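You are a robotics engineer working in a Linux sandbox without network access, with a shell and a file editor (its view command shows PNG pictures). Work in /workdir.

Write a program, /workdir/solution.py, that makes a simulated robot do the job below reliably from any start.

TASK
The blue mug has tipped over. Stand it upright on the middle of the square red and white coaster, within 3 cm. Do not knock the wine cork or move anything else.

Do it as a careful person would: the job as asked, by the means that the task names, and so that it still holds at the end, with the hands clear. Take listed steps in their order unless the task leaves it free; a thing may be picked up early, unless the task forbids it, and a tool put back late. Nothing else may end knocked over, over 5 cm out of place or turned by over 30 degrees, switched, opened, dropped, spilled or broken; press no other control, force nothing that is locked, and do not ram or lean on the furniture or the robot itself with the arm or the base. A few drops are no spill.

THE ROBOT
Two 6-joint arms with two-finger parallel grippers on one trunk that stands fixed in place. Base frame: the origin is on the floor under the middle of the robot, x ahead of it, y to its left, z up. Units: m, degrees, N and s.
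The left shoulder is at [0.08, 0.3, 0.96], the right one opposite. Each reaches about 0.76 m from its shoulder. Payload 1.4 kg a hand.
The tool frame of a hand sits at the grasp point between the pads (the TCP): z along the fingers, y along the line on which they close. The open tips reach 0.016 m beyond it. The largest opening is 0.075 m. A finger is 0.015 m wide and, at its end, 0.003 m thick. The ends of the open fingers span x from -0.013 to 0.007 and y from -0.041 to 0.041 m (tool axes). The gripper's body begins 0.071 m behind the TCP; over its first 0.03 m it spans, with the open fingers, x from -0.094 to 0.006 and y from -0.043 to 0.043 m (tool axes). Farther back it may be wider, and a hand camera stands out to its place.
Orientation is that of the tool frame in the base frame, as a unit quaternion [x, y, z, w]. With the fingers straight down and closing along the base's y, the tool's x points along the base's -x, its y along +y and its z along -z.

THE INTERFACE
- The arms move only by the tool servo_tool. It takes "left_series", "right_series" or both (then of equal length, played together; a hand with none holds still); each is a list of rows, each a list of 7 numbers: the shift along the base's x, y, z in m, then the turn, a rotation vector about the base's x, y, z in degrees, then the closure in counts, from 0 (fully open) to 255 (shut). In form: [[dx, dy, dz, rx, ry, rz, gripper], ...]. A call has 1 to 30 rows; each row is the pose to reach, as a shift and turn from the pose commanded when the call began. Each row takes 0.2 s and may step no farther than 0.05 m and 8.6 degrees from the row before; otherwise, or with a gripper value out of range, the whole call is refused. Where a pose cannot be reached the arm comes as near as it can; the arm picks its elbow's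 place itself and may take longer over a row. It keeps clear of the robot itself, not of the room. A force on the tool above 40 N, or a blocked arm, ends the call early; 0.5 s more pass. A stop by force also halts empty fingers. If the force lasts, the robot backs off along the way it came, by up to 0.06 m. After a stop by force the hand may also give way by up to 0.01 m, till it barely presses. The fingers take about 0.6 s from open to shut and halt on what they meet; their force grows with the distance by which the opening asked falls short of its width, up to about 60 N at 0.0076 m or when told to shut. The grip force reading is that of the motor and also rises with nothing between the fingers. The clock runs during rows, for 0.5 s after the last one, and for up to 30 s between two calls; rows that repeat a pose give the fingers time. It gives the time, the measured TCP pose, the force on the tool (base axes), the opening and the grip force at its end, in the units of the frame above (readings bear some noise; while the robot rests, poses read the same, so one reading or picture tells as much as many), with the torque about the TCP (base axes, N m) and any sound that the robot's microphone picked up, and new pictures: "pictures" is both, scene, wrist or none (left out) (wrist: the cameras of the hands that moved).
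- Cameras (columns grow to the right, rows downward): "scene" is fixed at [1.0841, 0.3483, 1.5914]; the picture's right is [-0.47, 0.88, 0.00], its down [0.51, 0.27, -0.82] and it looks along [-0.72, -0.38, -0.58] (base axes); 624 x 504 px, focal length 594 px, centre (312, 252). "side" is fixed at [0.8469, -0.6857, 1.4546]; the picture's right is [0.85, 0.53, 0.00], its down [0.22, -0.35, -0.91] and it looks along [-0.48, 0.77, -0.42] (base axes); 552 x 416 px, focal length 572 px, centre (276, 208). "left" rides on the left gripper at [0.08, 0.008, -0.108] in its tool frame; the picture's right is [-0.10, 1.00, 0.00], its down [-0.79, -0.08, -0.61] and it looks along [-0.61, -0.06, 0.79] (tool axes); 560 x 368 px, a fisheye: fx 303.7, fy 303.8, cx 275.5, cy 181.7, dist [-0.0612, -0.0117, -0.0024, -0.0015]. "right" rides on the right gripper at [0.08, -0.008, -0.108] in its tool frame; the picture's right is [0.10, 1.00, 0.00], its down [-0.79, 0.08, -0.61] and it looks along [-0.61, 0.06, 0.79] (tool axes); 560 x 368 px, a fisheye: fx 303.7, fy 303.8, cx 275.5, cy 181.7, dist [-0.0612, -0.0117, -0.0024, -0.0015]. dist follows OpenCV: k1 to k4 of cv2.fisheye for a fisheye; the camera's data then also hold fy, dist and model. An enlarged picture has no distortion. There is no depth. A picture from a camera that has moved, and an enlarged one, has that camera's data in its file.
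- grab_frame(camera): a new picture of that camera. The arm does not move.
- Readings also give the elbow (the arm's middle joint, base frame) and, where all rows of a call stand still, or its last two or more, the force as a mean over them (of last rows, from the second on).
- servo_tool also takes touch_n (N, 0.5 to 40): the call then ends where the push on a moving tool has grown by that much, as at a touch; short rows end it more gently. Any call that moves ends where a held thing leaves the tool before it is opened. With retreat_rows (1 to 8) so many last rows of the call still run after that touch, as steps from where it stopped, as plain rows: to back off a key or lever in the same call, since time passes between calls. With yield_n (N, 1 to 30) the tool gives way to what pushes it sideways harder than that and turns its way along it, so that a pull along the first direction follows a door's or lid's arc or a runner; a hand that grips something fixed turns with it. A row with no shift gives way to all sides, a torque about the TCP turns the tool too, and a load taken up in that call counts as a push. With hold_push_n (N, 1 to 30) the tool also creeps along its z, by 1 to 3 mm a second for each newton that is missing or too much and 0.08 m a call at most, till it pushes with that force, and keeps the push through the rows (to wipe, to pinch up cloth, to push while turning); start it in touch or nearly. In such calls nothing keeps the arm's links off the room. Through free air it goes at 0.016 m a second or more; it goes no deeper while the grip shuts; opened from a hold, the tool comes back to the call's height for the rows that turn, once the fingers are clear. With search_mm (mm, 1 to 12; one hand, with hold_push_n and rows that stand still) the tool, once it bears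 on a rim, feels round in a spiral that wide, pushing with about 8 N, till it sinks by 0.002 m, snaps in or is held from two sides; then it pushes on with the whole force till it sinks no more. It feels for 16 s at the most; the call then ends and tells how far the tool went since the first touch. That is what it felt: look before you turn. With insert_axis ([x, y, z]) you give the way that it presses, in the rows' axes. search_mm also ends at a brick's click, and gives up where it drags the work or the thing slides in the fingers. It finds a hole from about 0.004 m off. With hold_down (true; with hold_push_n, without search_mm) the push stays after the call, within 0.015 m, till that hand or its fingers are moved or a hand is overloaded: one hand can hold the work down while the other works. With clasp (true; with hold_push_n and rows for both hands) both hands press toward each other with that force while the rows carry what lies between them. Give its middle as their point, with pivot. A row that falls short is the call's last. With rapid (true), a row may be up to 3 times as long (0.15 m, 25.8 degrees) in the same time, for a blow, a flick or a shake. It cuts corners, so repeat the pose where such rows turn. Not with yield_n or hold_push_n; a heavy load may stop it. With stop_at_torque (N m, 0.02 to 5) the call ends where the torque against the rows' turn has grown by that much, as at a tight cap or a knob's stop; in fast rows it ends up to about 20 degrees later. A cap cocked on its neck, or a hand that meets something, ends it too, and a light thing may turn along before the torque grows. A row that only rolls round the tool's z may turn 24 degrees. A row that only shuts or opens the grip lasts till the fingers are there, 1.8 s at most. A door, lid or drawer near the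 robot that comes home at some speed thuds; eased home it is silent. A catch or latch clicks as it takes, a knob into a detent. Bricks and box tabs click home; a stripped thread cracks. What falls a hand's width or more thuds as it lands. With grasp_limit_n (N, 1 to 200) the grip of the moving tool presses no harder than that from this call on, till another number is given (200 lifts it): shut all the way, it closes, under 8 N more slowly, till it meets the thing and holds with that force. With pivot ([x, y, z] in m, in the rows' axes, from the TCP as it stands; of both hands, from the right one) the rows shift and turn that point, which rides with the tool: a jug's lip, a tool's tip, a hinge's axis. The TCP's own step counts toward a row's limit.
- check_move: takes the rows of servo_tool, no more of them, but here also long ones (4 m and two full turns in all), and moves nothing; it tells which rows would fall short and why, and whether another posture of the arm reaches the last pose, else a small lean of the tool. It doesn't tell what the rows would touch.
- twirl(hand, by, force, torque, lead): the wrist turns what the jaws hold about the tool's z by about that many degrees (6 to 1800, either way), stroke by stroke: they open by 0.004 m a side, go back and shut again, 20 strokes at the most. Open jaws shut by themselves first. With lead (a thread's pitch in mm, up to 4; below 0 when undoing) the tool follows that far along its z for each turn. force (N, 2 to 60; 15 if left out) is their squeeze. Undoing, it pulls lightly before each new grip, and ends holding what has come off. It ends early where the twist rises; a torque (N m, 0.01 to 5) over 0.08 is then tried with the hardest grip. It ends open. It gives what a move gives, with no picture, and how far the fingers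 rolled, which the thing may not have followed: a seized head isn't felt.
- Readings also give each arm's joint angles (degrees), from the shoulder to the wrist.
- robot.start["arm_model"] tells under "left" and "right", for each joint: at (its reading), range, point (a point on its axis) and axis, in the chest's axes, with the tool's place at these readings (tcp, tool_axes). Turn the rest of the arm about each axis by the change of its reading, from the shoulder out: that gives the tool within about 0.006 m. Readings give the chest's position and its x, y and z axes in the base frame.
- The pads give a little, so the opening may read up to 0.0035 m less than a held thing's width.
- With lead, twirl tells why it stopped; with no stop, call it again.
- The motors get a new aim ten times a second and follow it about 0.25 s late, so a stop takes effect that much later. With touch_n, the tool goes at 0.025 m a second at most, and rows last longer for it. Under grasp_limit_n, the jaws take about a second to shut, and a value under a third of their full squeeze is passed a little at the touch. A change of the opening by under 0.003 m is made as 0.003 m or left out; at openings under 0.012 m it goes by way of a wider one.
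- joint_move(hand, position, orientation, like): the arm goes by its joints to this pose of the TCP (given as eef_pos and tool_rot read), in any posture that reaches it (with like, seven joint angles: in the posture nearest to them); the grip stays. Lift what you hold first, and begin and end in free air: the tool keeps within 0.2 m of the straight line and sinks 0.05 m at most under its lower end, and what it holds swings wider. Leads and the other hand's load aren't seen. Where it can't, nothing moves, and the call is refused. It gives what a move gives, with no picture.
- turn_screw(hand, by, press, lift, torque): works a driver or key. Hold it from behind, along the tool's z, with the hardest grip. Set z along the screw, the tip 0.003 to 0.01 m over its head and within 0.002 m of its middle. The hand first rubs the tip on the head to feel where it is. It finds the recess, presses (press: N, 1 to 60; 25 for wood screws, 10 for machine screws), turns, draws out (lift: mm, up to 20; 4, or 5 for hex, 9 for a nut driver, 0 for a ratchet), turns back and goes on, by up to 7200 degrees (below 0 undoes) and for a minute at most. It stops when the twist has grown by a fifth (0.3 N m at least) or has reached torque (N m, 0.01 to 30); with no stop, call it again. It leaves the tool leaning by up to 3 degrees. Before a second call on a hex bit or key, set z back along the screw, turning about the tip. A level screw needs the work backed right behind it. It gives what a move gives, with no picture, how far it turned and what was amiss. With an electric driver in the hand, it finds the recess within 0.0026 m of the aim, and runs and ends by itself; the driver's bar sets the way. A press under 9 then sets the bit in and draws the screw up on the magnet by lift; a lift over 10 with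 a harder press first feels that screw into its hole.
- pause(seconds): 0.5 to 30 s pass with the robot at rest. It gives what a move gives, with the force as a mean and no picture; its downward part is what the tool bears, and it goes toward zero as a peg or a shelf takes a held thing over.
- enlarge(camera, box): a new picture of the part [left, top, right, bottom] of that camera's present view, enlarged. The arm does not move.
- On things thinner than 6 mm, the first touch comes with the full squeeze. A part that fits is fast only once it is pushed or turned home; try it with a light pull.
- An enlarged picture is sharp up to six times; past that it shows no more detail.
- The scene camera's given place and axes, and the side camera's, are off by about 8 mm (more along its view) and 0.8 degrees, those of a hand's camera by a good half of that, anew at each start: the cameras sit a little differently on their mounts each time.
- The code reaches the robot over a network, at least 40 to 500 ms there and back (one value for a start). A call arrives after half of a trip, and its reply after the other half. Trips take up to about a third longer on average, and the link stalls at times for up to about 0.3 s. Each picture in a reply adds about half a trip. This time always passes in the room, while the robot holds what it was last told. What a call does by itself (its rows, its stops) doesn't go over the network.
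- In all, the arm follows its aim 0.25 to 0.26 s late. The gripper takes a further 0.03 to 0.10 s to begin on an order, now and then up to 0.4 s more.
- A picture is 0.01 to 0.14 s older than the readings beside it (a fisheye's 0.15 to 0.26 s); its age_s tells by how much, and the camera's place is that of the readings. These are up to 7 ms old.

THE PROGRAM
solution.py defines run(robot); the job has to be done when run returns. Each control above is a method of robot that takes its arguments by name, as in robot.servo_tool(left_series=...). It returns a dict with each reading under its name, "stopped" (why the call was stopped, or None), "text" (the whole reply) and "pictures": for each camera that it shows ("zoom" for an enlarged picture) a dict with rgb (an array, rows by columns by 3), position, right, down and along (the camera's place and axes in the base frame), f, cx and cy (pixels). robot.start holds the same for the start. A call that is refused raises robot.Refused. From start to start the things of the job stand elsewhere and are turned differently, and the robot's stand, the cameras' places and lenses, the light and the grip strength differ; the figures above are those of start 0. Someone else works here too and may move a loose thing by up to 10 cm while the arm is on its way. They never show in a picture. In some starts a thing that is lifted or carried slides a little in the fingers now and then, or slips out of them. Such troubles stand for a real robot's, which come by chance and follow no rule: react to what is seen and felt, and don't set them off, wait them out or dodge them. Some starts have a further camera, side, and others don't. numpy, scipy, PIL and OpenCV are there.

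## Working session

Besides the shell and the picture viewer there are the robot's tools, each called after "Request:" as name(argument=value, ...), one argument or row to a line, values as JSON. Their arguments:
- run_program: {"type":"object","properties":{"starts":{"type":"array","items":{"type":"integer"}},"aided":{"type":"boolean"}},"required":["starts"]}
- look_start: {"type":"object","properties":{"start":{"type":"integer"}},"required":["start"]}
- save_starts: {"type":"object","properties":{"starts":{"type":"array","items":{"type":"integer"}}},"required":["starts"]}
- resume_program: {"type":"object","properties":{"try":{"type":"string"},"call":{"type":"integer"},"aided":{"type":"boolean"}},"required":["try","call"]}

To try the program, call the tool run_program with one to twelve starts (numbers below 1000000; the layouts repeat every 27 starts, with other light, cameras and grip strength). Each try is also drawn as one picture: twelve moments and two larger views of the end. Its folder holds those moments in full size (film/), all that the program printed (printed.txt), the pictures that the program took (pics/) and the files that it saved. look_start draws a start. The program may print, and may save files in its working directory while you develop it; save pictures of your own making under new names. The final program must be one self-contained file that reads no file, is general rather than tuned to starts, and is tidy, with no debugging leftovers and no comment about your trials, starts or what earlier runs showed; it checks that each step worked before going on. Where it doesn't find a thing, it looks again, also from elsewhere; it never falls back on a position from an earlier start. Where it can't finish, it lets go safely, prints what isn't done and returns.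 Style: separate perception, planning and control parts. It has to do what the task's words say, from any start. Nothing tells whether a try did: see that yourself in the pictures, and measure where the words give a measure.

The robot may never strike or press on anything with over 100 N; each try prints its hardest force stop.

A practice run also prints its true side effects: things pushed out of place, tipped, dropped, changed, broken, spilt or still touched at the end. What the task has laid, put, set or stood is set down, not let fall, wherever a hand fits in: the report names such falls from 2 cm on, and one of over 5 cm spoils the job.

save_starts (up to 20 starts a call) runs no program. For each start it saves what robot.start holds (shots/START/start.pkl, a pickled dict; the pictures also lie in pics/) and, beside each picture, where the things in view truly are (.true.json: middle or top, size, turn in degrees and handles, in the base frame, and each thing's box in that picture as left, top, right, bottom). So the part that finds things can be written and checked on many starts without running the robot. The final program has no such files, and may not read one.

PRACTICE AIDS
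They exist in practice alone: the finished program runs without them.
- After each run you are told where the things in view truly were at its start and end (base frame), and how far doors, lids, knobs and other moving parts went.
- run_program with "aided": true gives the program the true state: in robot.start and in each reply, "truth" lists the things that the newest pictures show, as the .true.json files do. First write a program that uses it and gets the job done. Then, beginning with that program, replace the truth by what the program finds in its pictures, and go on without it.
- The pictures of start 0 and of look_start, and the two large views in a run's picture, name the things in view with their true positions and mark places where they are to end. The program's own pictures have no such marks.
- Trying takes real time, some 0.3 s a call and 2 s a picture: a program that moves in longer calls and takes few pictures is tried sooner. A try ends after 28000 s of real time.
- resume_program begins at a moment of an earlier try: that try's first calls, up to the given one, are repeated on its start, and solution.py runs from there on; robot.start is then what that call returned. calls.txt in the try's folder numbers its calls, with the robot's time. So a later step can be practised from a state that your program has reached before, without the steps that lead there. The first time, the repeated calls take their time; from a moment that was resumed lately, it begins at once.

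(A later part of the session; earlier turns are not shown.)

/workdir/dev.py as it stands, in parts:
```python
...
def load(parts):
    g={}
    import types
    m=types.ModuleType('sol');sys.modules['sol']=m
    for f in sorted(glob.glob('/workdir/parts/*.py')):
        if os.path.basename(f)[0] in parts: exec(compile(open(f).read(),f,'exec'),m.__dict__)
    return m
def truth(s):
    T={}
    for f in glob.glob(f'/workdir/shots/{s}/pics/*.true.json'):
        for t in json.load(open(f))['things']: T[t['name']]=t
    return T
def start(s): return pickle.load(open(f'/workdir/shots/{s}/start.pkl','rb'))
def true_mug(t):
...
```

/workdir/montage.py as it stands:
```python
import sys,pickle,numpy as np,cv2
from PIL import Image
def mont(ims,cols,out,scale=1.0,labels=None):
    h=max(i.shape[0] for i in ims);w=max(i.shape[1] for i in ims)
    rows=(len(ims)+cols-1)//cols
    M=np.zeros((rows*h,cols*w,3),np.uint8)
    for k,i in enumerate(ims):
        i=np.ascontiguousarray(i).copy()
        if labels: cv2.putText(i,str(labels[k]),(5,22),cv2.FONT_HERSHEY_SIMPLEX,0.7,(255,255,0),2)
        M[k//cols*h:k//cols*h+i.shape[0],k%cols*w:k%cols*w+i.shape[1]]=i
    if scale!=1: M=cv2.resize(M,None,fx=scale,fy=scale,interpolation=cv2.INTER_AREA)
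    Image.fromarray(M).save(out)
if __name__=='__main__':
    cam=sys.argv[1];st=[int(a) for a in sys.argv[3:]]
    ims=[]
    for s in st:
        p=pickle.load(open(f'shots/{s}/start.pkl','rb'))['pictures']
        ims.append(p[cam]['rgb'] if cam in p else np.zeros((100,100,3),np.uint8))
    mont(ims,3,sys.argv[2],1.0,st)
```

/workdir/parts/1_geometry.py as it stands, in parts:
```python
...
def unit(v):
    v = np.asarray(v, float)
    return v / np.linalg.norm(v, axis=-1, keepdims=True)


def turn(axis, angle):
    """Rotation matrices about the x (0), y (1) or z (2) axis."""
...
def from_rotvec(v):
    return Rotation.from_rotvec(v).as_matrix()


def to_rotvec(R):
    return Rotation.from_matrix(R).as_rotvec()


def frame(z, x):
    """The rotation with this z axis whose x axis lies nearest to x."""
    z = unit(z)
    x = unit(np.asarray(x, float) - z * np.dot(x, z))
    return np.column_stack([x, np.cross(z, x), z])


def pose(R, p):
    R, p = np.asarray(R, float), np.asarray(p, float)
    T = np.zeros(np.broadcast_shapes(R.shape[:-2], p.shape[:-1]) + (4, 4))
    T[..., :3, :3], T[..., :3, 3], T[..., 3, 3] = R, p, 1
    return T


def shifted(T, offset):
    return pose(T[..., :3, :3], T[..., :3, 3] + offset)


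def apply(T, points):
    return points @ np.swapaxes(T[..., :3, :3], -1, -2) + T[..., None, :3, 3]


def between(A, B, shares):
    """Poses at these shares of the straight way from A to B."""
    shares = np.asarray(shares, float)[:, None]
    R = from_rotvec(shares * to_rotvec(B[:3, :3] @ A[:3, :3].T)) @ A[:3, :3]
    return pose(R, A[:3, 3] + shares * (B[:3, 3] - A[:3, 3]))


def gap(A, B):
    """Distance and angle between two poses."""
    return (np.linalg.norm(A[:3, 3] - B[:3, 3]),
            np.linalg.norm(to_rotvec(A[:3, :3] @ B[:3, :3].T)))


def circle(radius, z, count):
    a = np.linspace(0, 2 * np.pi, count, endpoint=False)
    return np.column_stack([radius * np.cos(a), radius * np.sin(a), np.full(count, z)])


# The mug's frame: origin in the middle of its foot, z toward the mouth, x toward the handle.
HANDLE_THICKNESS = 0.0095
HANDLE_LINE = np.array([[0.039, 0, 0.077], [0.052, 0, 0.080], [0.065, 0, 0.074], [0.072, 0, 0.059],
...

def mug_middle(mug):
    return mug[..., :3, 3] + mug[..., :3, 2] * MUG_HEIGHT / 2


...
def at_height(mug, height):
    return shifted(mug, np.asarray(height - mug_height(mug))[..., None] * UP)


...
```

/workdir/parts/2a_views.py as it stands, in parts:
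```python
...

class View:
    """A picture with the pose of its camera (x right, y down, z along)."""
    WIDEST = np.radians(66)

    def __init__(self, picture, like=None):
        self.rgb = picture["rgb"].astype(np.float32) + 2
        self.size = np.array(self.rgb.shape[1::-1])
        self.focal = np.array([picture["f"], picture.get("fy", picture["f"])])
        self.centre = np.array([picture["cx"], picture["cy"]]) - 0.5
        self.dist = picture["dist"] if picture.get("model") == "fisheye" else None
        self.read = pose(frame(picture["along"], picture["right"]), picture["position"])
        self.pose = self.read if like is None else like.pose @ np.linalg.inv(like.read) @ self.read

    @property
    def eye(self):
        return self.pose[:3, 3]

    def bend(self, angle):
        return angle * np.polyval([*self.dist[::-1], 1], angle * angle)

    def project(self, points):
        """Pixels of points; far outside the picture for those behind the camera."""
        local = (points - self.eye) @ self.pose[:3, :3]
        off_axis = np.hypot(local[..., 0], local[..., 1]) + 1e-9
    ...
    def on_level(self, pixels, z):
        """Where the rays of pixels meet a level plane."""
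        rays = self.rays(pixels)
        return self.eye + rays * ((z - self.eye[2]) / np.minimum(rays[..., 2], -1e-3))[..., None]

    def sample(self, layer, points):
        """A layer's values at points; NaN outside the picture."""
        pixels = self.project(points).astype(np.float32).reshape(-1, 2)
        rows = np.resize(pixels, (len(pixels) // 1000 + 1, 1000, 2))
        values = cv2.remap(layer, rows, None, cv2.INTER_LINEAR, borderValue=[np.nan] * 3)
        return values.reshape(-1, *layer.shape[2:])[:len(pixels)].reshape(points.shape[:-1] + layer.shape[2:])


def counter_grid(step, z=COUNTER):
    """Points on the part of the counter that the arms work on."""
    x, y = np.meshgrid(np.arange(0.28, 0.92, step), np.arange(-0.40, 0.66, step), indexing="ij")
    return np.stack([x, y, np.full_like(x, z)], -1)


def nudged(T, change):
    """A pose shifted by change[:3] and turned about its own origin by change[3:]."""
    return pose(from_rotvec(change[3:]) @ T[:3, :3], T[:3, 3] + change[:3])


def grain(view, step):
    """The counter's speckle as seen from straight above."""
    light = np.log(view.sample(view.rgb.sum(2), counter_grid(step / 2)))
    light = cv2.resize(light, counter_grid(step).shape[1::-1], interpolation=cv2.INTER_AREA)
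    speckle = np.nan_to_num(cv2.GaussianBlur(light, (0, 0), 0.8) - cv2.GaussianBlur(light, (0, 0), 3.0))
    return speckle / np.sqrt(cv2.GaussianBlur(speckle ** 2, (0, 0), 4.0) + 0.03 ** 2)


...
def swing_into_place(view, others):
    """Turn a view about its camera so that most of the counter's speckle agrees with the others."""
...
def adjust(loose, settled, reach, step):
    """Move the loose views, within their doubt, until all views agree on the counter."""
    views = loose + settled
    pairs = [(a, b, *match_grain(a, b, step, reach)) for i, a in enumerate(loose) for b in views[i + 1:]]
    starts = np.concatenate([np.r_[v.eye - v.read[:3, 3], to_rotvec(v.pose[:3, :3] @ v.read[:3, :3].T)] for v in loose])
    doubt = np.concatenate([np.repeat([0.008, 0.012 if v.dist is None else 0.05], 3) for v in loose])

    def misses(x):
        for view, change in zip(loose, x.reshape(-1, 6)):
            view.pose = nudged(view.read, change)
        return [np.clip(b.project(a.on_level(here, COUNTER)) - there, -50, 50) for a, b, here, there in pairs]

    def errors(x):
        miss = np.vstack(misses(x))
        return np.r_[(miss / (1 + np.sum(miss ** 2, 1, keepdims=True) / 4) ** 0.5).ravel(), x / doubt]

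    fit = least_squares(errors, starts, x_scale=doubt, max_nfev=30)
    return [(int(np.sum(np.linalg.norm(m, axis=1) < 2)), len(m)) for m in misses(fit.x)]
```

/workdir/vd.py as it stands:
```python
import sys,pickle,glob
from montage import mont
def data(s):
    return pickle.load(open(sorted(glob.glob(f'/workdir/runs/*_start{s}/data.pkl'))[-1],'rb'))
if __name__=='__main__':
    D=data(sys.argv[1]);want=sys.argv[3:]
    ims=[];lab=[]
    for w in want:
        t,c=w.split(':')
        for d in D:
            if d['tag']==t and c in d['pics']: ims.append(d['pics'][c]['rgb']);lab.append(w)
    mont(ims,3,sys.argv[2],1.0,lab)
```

View /workdir/v/a.png

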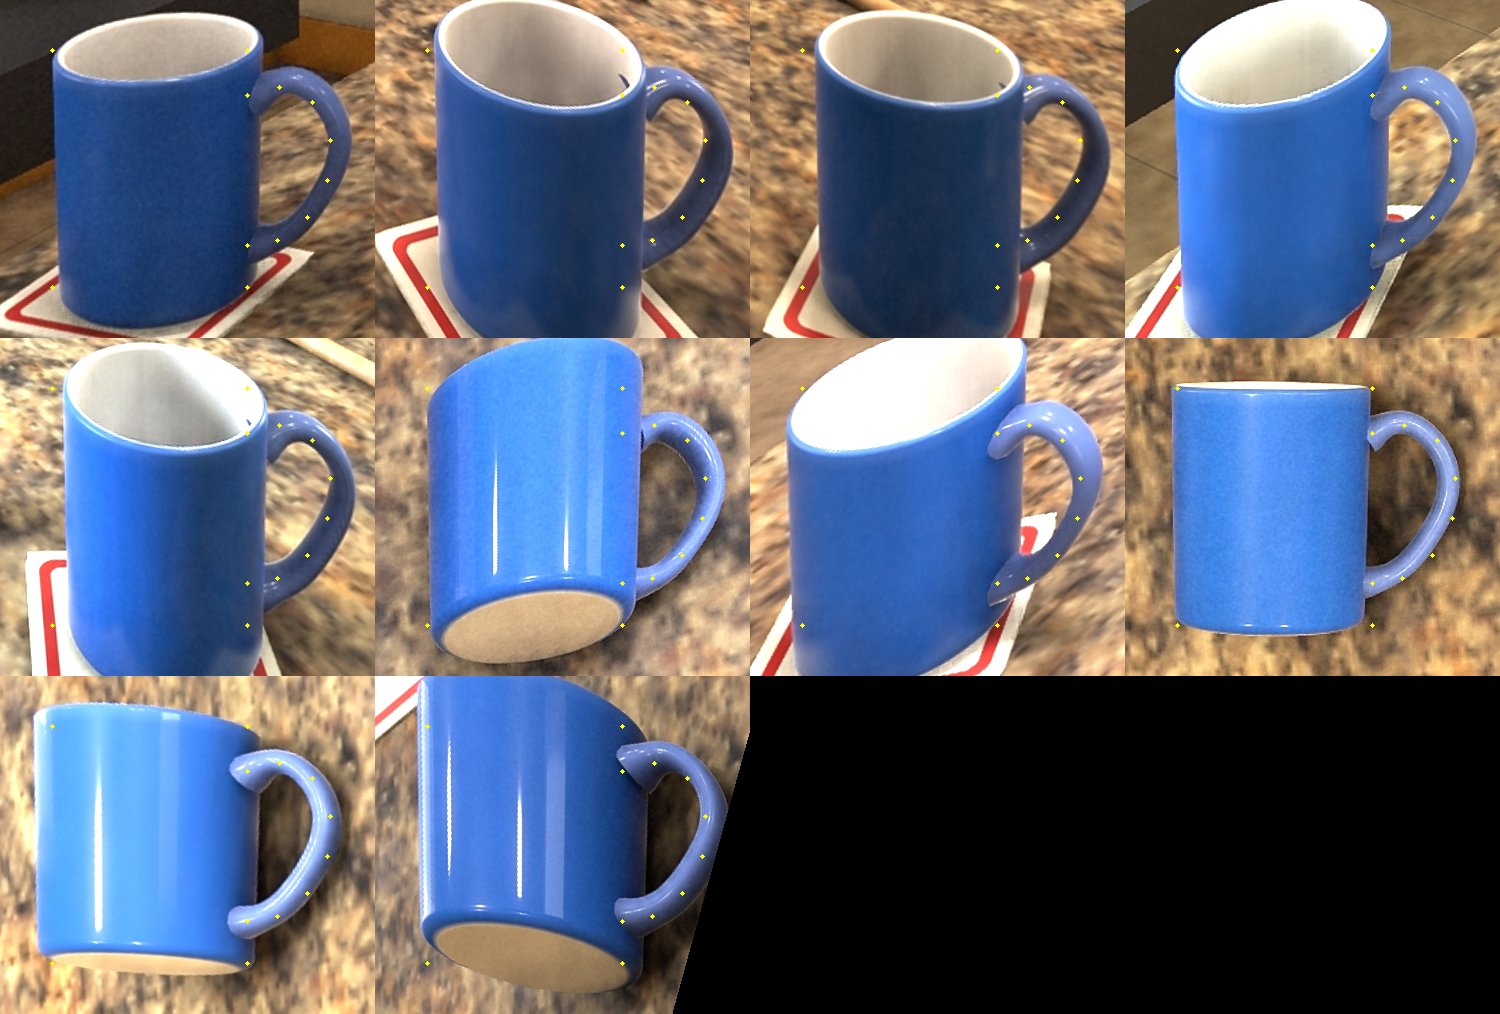

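```bash
cd /workdir && python3 - <<'EOF'
import re
p='parts/1_geometry.py';s=open(p).read()
a=s.index("HANDLE_THICKNESS =");b=s.index("def mug_middle")
s=s[:a]+'''FOOT_RADIUS, FOOT_ROUNDING = 0.033, 0.0045
HANDLE_HALF_WIDTHS = np.array([0.0036, 0.006, 0.0036])
HANDLE_LINE = np.array([[0.040, 0, 0.079], [0.049, 0, 0.083], [0.060, 0, 0.079], [0.069, 0, 0.069],
                        [0.072, 0, 0.056], [0.069, 0, 0.042], [0.062, 0, 0.028], [0.052, 0, 0.019],
                        [0.040, 0, 0.014]])
MUG_BALLS = np.vstack(
    [np.column_stack([circle(radius - 0.002, z, 16), np.full(16, 0.002)])
     for radius, z in ((0.036, 0.002), (0.038, 0.047), (MUG_RADIUS, 0.093))]
    + [np.column_stack([HANDLE_LINE[1:-1], np.full(7, 0.005)])])


'''+s[b:]
s=s.replace('''def between(A''','''def nudged(T, change):
    """A pose shifted by change[:3] and turned about its own origin by change[3:]."""
    return pose(from_rotvec(change[3:]) @ T[:3, :3], T[:3, 3] + change[:3])


def change_between(A, B):
    """The nudge that takes pose A to pose B."""
    return np.r_[B[:3, 3] - A[:3, 3], to_rotvec(B[:3, :3] @ A[:3, :3].T)]


def between(A''')
s=s.replace('''    return (np.linalg.norm(A[:3, 3] - B[:3, 3]),
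            np.linalg.norm(to_rotvec(A[:3, :3] @ B[:3, :3].T)))''','''    return np.linalg.norm(change_between(A, B).reshape(2, 3), axis=1)''')
s=s.replace('''def circle(radius, z, count):
    a = np.linspace(0, 2 * np.pi, count, endpoint=False)
    return np.column_stack([radius * np.cos(a), radius * np.sin(a), np.full(count, z)])
''','''def radial(angle):
    return turn(2, angle)[..., 0]


def circle(radius, z, count):
    return radius * radial(np.linspace(0, 2 * np.pi, count, endpoint=False)) + z * UP
''')
open(p,'w').write(s)
p='parts/2a_views.py';s=open(p).read()
a=s.index("def nudged");b=s.index("def grain");s=s[:a]+s[b:]
s=s.replace('''        self.rgb = picture["rgb"].astype(np.float32) + 2
        self.size = np.array(self.rgb.shape[1::-1])
''','''        rgb = picture["rgb"].astype(np.float32) + 2
        self.size = np.array(rgb.shape[1::-1])
''').replace('''@ np.linalg.inv(like.read) @ self.read
''','''@ np.linalg.inv(like.read) @ self.read
        self.gain = self.white_balance(rgb) if like is None else like.gain
        self.rgb = rgb * self.gain
        red, green, blue = cv2.split(self.rgb)
        self.blueness = (blue - np.maximum(red, green)) / (blue + 0.15)

    def white_balance(self, rgb):
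        """The gains that give the granite its usual colour."""
        colours = self.sample(rgb, counter_grid(0.005)[30:90, 40:180]).reshape(-1, 3)
        brown = colours[(colours[:, 0] > 1.08 * colours[:, 1]) & (colours[:, 1] > 1.12 * colours[:, 2])]
        return np.float32(GRANITE / np.median(brown, axis=0) if len(brown) > 200 else np.full(3, 1 / 120))
''').replace('''class View:''','''GRANITE = np.array([1.0, 0.8, 0.6])
BLUE = 0.13


class View:''').replace("np.r_[v.eye - v.read[:3, 3], to_rotvec(v.pose[:3, :3] @ v.read[:3, :3].T)]","change_between(v.read, v.pose)")
open(p,'w').write(s)
EOF
cat > parts/2b_mug.py <<'EOF'


AT_REST = np.array([0.02, 0.02, 0.002, 0.03, 0.03, 0.3])
IN_HAND = np.array([0.015, 0.015, 0.015, 0.12, 0.12, 0.12])
HAND_DOUBT = np.array([0.006, 0.006, 0.006, 0.03, 0.03, 0.03])


def mug_outline(eye):
    """Points on the border of the blue, and the ways out of it, for an eye in the mug's frame."""
    bearing = np.arctan2(eye[1], eye[0])
    half = np.arccos(min(MUG_RADIUS / np.hypot(eye[0], eye[1]), 1.0))
    heights = np.tile(np.linspace(0.012, 0.088, 14), 2)[:, None]
    flank = radial(bearing + half * np.repeat([-1, 1], 14))
    arc = radial(bearing + half * np.linspace(-0.9, 0.9, 18))
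    bends = np.tile(HANDLE_LINE[2:] - HANDLE_LINE[:-2], (2, 1))
    handle = np.tile(HANDLE_LINE[1:-1], (2, 1))
    points = np.vstack([flank * (MUG_RADIUS - 0.016 * (MUG_HEIGHT - heights)) + heights * UP,
                        arc * (MUG_RADIUS - 0.0007) + (MUG_HEIGHT - 0.0008) * UP,
                        arc * FOOT_RADIUS + FOOT_ROUNDING * UP, handle])
    tangents = np.vstack([np.repeat([-UP, UP], 14, axis=0), np.cross(arc, UP), np.cross(UP, arc),
                          bends * np.repeat([-1, 1], 7)[:, None]])
    outs = unit(np.cross(tangents, eye - points))
    foot, loop = slice(46, 64), slice(64, None)
    bulge = np.hypot(outs[foot, 2], np.maximum(np.sum(outs[foot] * arc, 1), 0))
    points[foot] += outs[foot] * FOOT_ROUNDING * bulge[:, None]
    points[loop] += outs[loop] * np.linalg.norm(outs[loop] * HANDLE_HALF_WIDTHS, axis=1, keepdims=True)
    return points, outs


def measure_outline(view, mug, reach):
    """Outline points, their ways out, how far out the blue truly ends, and the doubt of that."""
    points, outs = mug_outline(apply(np.linalg.inv(mug), view.eye[None])[0])
    points, outs = apply(mug, points), outs @ mug[:3, :3].T
    pixel = np.linalg.norm(points.mean(0) - view.eye) / view.focal[0]
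    steps = np.linspace(-1, 1, 61) * (reach + 2 * pixel)
    blue = view.sample(view.blueness, points[:, None] + steps[:, None] * outs[:, None]) - BLUE
    inner, outer = blue[:, :-1], blue[:, 1:]
    ends = np.where((inner > 0) & (outer <= 0),
                    steps[:-1] + (steps[1] - steps[0]) * inner / np.maximum(inner - outer, 1e-6), np.inf)
    ends = ends[np.arange(len(ends)), np.abs(ends).argmin(1)]
    seen = np.isfinite(ends)
    return points[seen], outs[seen], ends[seen], np.hypot(0.6 * pixel, 0.0006)


def fit_mug(guess, doubt, views, hand_view=None):
    """The mug's pose that fits its outlines best. A hand's view is moved to fit along with it."""
    to_middle = pose(np.eye(3), UP * MUG_HEIGHT / 2)
    middle, weights = guess @ to_middle, 1 / np.r_[doubt, HAND_DOUBT] ** 2
    camera = None if hand_view is None else hand_view.pose
    change = np.zeros(12)
    for reach in (0.024, 0.018, 0.012, 0.008, 0.005, 0.004, 0.003, 0.003):
        normal, pull = np.diag(weights), -weights * change
        now = nudged(middle, change[:6])
        for view in views + [hand_view] * (hand_view is not None):
            points, outs, ends, noise = measure_outline(view, now @ np.linalg.inv(to_middle), reach)
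            levers = [np.hstack([outs, np.cross(points - origin, outs)]) for origin in (now[:3, 3], view.eye)]
            J = np.hstack([levers[0], -levers[1] * (view is hand_view)])
            trust = 0.25 / noise ** 2 / (1 + (ends / (0.4 * reach + noise)) ** 2) ** 2
            normal, pull = normal + (J.T * trust) @ J, pull + (J.T * trust) @ ends
        change += np.linalg.solve(normal, pull)
        if hand_view is not None:
            hand_view.pose = nudged(camera, change[6:])
    return nudged(middle, change[:6]) @ np.linalg.inv(to_middle)


def mug_evidence(view, mugs):
    """How much of each supposed mug a view bears out, and how much of it lies in the picture.

    Both count in side views of the mug. The wall and the handle must be blue,
    the mouth pale and the foot not.
    """
    wall = np.vstack([circle(MUG_RADIUS - 0.001, z, 16) for z in np.linspace(0.009, 0.086, 5)])
    disc = np.vstack([circle(0.026, 0, 8), circle(0.01, 0, 2)])
    points = np.vstack([wall, disc + UP * MUG_HEIGHT, disc, HANDLE_LINE[1:-1]])
    faces = np.vstack([unit(wall * [1, 1, 0]) * np.pi / 80, [UP * 0.04] * 10, [-UP * 0.04] * 10])
    eyes = apply(np.linalg.inv(mugs), view.eye[None])
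    sight = unit(eyes - points)
    beside = np.abs(np.cross(unit(sight[:, 100:] * [1, 1, 0]), points[100:])[..., 2]) > MUG_RADIUS + 0.003
    share = np.hstack([np.maximum(np.sum(sight[:, :100] * faces, -1), 0), 0.025 * beside])
    red, green, blue = np.moveaxis(view.sample(view.rgb, apply(mugs, points)), -1, 0)
    fits = np.tanh(((blue - np.maximum(red, green)) / (blue + 0.15) - BLUE) / 0.08)
    pale = np.tanh((blue / red - 0.72) / 0.1)
    fits[:, 80:100] = np.where(fits[:, 80:100] > 0, -1, np.hstack([pale[:, 80:90], -0.5 * pale[:, 90:100]]))
    return np.nansum(share * fits, 1), np.sum(share * np.isfinite(red), 1)


def support(views, mugs):
    return sum(np.maximum(mug_evidence(view, mugs)[0], 0) for view in views)


def resting_mugs():
    """The ways in which the mug can rest, with its middle over the origin."""
    lying = [turn(0, np.radians(-89)) @ turn(2, np.radians(roll)) for roll in (26, 154)]
    turns = [turn(2, np.radians(np.arange(0, 360, step))) @ R
             for R, step in zip(lying + [np.eye(3), turn(0, np.pi)], (15, 15, 30, 30))]
    R = np.concatenate(turns)
    return at_height(pose(R, -R[:, :, 2] * MUG_HEIGHT / 2), 0.0)


def blue_spots(views):
    """Places on the counter where some view shows a patch of the mug's blue."""
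    spots = []
    for view in views:
        _, _, stats, middles = cv2.connectedComponentsWithStats(np.uint8(view.blueness > 1.6 * BLUE))
        for area, spot in zip(stats[1:, -1], view.on_level(middles[1:], COUNTER + 0.045)):
            area = area * (np.linalg.norm(spot - view.eye) / view.focal[0]) ** 2
            if (0.0008 < area < 0.02 and 0.25 < spot[0] < 1.0 and abs(spot[1]) < 0.75
                    and all(np.linalg.norm(spot - other) > 0.025 for other in spots)):
                spots.append(spot)
    return [spot * [1, 1, 0] for spot in spots]


def find_mug(views):
    """The resting mug's pose, or None."""
    offsets = np.vstack([circle(0, 0, 1), circle(0.012, 0, 6), circle(0.024, 0, 12)])
    resting, fitted = resting_mugs(), []
    for spot in blue_spots(views):
        mugs = shifted(resting[:, None], spot + offsets)
        scores = support(views, mugs.reshape(-1, 4, 4)).reshape(mugs.shape[:2])
        for i in np.argsort(-scores.max(1))[:4]:
            fitted.append(fit_mug(mugs[i, scores[i].argmax()], AT_REST, views))
    scores = support(views, np.array(fitted)) if fitted else [0]
    return fitted[np.argmax(scores)] if max(scores) > 0.45 else None
EOF
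cat > reg.py <<'EOF'
from dev import *
from vd import data
import cv2
def registered(S,D,names=('scene','side','right','left')):
    V={c:S.View(D[0 if c in('scene','side') else 1]['pics'][c]) for c in names}
    L=list(V.values())
    for i,v in enumerate(L):
        if i:S.swing_into_place(v,L[:i])
    S.adjust(L,[],0.03,0.003);S.adjust(L,[],0.012,0.003)
    return V
def draw(S,v,M,crop=None):
    im=(v.rgb/v.gain).clip(0,255).astype(np.uint8).copy()
    if M is not None:
        p,o=S.mug_outline(S.apply(np.linalg.inv(M),v.eye[None])[0])
        for u in v.project(S.apply(M,p)):cv2.circle(im,(int(u[0]*8),int(u[1]*8)),8,(255,255,0),-1,cv2.LINE_AA,3)
    return im
def err(S,M,T):
    if M is None:return 'NONE'
    return '%s %s'%(((S.mug_middle(M)-S.mug_middle(T))*1000).round(),np.degrees(S.to_rotvec(T[:3,:3].T@M[:3,:3])).round())
EOF
cat > t_mug.py <<'EOF'
from reg import *
import time
S=load('012')
for s in range(40):
    st=start(s);T=truth(s);V=[S.View(st['pictures'][c]) for c in('scene','side')]
    S.adjust(V,[],0.06,0.004);S.adjust(V,[],0.012,0.003)
    Mt=true_mug(T['mug']);t=time.time();M=S.find_mug(V);t=time.time()-t
    print(s,err(S,M,Mt),[S.mug_evidence(v,M[None])[0].round(2)[0].item() for v in V],round(t,1),'| single',[err(S,S.find_mug([v]),Mt) for v in V])
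EOF
python3 t_mug.py
```

```text
0 [ 2. -7. -1.] [-0.  0.  0.] [0.55, 0.96] 0.1 | single ['[ 2. -8. -2.] [ 1.  1. -1.]', '[ 2. -7. -1.] [-0. -0. -0.]']
1 [-0. -5. -3.] [-0.  0. -0.] [0.85, 0.21] 0.2 | single ['[-0.  2. -1.] [ 1. -0. -0.]', 'NONE']
2 [-13.  19.  -4.] [ 1.  1. -0.] [1.0, 0.27] 0.1 | single ['[-13.  21.  -2.] [0. 2. 0.]', 'NONE']
3 [ 5. -4. -1.] [-0.  0. -0.] [1.08, -0.76] 0.1 | single ['[ 5. -5. -1.] [-0.  0. -0.]', 'NONE']
4 [-10.   7.  -2.] [ 0. -0. -1.] [0.99, 0.97] 0.2 | single ['[-10.   7.  -1.] [ 1. -1. -1.]', '[-10.   8.  -2.] [-0.  1. -1.]']
5 [  9. -14.  -2.] [-1. -0.  0.] [0.44, 0.96] 0.1 | single ['NONE', '[  8. -13.  -2.] [-0. -0. -0.]']
6 [ 7.  4. -2.] [ 1. -0. -0.] [0.93, 0.13] 0.1 | single ['[ 6.  4. -1.] [ 0. -0. -0.]', 'NONE']
7 [ 6. -3.  1.] [-0.  0. -0.] [0.89, 1.09] 0.1 | single ['[ 7. -2. -1.] [ 0. -0. -0.]', '[ 6. -4.  1.] [-2. -0. -1.]']
8 [-0. -4. -1.] [ 0.  0. -1.] [0.85, 1.05] 0.1 | single ['[-1. -4. -1.] [ 0.  0. -0.]', '[-1. -3. -2.] [-0. -0. -1.]']
9 [ 9. -4. -1.] [-0.  1. -1.] [0.94, 1.01] 0.1 | single ['[ 9. -4. -1.] [-0.  1. -0.]', '[ 8. -3. -2.] [ 0.  0. -1.]']
10 [ 1.  9. -1.] [-0.  1. -1.] [1.05, 1.07] 0.1 | single ['[ 1.  9. -1.] [-1.  1.  0.]', '[-1.  9. -2.] [-0. -0. -2.]']
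11 [2. 6. 0.] [0. 0. 0.] [1.11, 0.77] 0.1 | single ['[ 1.  4. -1.] [-2.  1. -0.]', '[ 3.  8. -1.] [ 1.  0. -0.]']
12 [ 6. -3. -2.] [-0.  0. -0.] [0.99, 1.02] 0.1 | single ['[ 6. -2. -1.] [-0.  1.  0.]', '[ 4. -1. -3.] [-0.  0. -2.]']
13 [-6.  6. -1.] [-1.  1. -1.] [1.12, 1.0] 0.1 | single ['[-6.  5. -1.] [-2.  2. -0.]', '[-7.  7. -2.] [ 0.  1. -2.]']
14 [10. -3. -2.] [-1.  0. -1.] [1.02, 1.14] 0.1 | single ['[10. -3. -1.] [-2.  1. -0.]', '[11. -3. -1.] [-1. -0. -1.]']
15 [-3.  5. -2.] [ 0.  1. -1.] [1.0, 0.41] 0.1 | single ['[-4.  6. -1.] [ 0.  1. -1.]', 'NONE']
16 [-4.  1.  0.] [ 0.  0. -1.] [1.0, 1.0] 0.1 | single ['[-2. -1. -1.] [-1.  1. -1.]', '[-4.  3. -1.] [ 1.  0. -0.]']
17 [-7. -4. -0.] [ 0.  0. -0.] [0.98, -0.06] 0.1 | single ['[-7. -3. -1.] [ 1. -1. -0.]', 'NONE']
18 [-1. -4. -1.] [-0.  1.  0.] [0.95, 0.83] 0.1 | single ['[-2. -5. -1.] [-1.  1.  0.]', '[-2. -3. -2.] [ 0.  0. -0.]']
19 [-2.  4. -1.] [-0.  0. -0.] [1.01, -0.13] 0.1 | single ['[-2.  4. -1.] [-0. -0. -0.]', 'NONE']
20 [-1. -1. -1.] [0. 0. 1.] [1.08, -0.78] 0.1 | single ['[-1. -1. -1.] [0. 0. 1.]', 'NONE']
21 [ 4.  9. -1.] [-0.  1. -1.] [1.13, 1.09] 0.1 | single ['[ 4.  9. -1.] [-0.  1. -0.]', '[ 3.  9. -1.] [-0.  1. -1.]']
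22 [ 4. -0. -1.] [-0.  0. -2.] [1.01, 1.06] 0.1 | single ['[ 4. -1. -1.] [-1.  1. -1.]', '[ 2.  2. -2.] [ 1.  1. -1.]']
23 [-2. -3. -1.] [ 0.  0. -1.] [0.9, 0.38] 0.1 | single ['[-2. -2. -0.] [ 1. -1. -1.]', 'NONE']
24 [ 4.  3. -2.] [-0.  0.  0.] [0.9, 0.27] 0.1 | single ['[ 4.  3. -2.] [-0.  1.  0.]', 'NONE']
25 [-8. -4.  0.] [-1.  1. -0.] [1.11, 1.07] 0.1 | single ['[-8. -6. -1.] [-2.  2.  0.]', '[-7. -3. -0.] [-0.  0. -1.]']
26 [ 1. -7. -1.] [ 0.  0. -1.] [0.87, 0.86] 0.1 | single ['[ 2. -7. -1.] [ 1.  0. -0.]', '[-0. -8. -2.] [-1. -1. -1.]']
27 [-5.  5. -2.] [-0.  0. -1.] [1.12, 0.26] 0.1 | single ['[-5.  5. -1.] [-0.  1. -0.]', 'NONE']
28 [ -9.  21. -13.] [ 1.  0. -0.] [1.02, 0.9] 0.1 | single ['[-4. 34. -1.] [ 1.  1. -0.]', '[11.  8. -2.] [-2. -4. -1.]']
29 [14. -1. -1.] [-1.  1. -1.] [1.09, 1.1] 0.1 | single ['[13. -0. -2.] [-1.  1.  0.]', '[12. -2. -2.] [-0.  1. -2.]']
30 [16.  1. -2.] [ -79. -158.   -1.] [0.94, 0.59] 0.1 | single ['[15. -0. -1.] [-0.  0. -0.]', '[19.  3. -2.] [ -76. -154.    1.]']
31 [-3.  6. -2.] [ 1.  1. -1.] [1.11, 1.07] 0.1 | single ['[-3.  6. -0.] [ 1.  0. -0.]', '[-1.  5. -1.] [ 1.  2. -1.]']
32 [7. 9. 1.] [-0.  0. -1.] [1.15, 1.0] 0.1 | single ['[6. 8. 1.] [-2. -1. -0.]', '[ 3. 13. -1.] [ 2.  1. -1.]']
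33 [ 5.  0. -1.] [-1.  1. -1.] [0.99, 0.92] 0.1 | single ['[ 4. -0. -1.] [-1.  2. -1.]', '[ 4.  2. -1.] [ 0.  0. -0.]']
34 [-5. -3. -0.] [ 0. -0. -1.] [0.89, 1.12] 0.1 | single ['[-5. -3. -1.] [ 1. -1. -0.]', '[-7. -4. -1.] [-1. -0. -1.]']
35 [-1. -0. -1.] [-1.  0. -2.] [1.06, 0.91] 0.1 | single ['[-1.  0. -1.] [ 0.  0. -1.]', '[-4.  4. -3.] [-1. -0. -1.]']
36 [-4.  5. -1.] [-1.  0. -0.] [1.17, 0.58] 0.1 | single ['[-4.  4. -1.] [-1. -0. -1.]', '[-4.  5. -0.] [-0.  0.  0.]']
37 [-1. -0. -1.] [ 1.  1. -1.] [0.96, 0.49] 0.1 | single ['[-0. -1. -0.] [ 1.  1. -1.]', '[-0. -2. -2.] [ 1.  2. -0.]']
38 [-2.  0.  1.] [-1.  2. -2.] [1.01, 1.05] 0.1 | single ['[-1. -1. -1.] [-1.  3. -1.]', '[-5.  0. -1.] [-2. -1. -1.]']
39 [-4.  3. -1.] [ 1.  0. -1.] [0.9, 0.99] 0.1 | single ['[-4.  3. -0.] [ 1. -1. -1.]', '[-4.  3. -1.] [ 1.  0. -1.]']
```

```bash
cd /workdir && cat > t_mouth.py <<'EOF'
from reg import *
from montage import mont
S=load('012');np.set_printoptions(precision=2)
ims=[];lab=[];R={'m':[],'f':[]}
for s in range(40):
    st=start(s);T=truth(s);V=[S.View(st['pictures'][c]) for c in('scene','side')]
    S.swing_into_place(V[1],V[:1]);r=S.adjust(V,[],0.03,0.003);r=S.adjust(V,[],0.012,0.003)
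    if s==28:print(r)
    M=S.fit_mug(true_mug(T['mug']),S.AT_REST,V)
    for v in V:
        c=S.unit(v.eye-S.mug_middle(M))@M[:3,2]
        if abs(c)>0.35:
            P=S.apply(M,np.vstack([S.circle(.026,0,12),S.circle(.012,0,6)])+S.UP*(0.095 if c>0 else 0));col=v.sample(v.rgb,P)
            q=np.nanmedian(col[:,2]/col[:,0]);R['m' if c>0 else 'f'].append(q)
            u=v.project(S.mug_middle(M)).astype(int);im=np.pad((v.rgb*120).clip(0,255).astype(np.uint8),((50,50),(50,50),(0,0)))[u[1]:u[1]+100,u[0]:u[0]+100]
            ims.append(cv2.resize(im,(170,170)));lab.append('%d %.2f'%(s,q))
for k in R:print(k,np.sort(R[k]))
mont(ims,11,'v/a.png',1,lab)
EOF
python3 t_mouth.py
```

```text
[(121, 127)]
m [0.54 0.66 0.67 0.7  0.7  0.73 0.75 0.75 0.77 0.77 0.78 0.79 0.83 0.83 0.84 0.84 0.85 0.85 0.85 0.85 0.85 0.85 0.86 0.86 0.86 0.86 0.87 0.88 0.88 0.89 0.89 0.91 0.91]
f [0.51 0.51 0.52 0.53 0.53 0.55 0.55 0.56 0.56 0.56 0.56 0.57 0.57 0.57 0.57 0.58 0.58 0.58 0.59 0.59 0.59 0.59 0.59 0.59 0.59 0.61 0.61 0.62]
```

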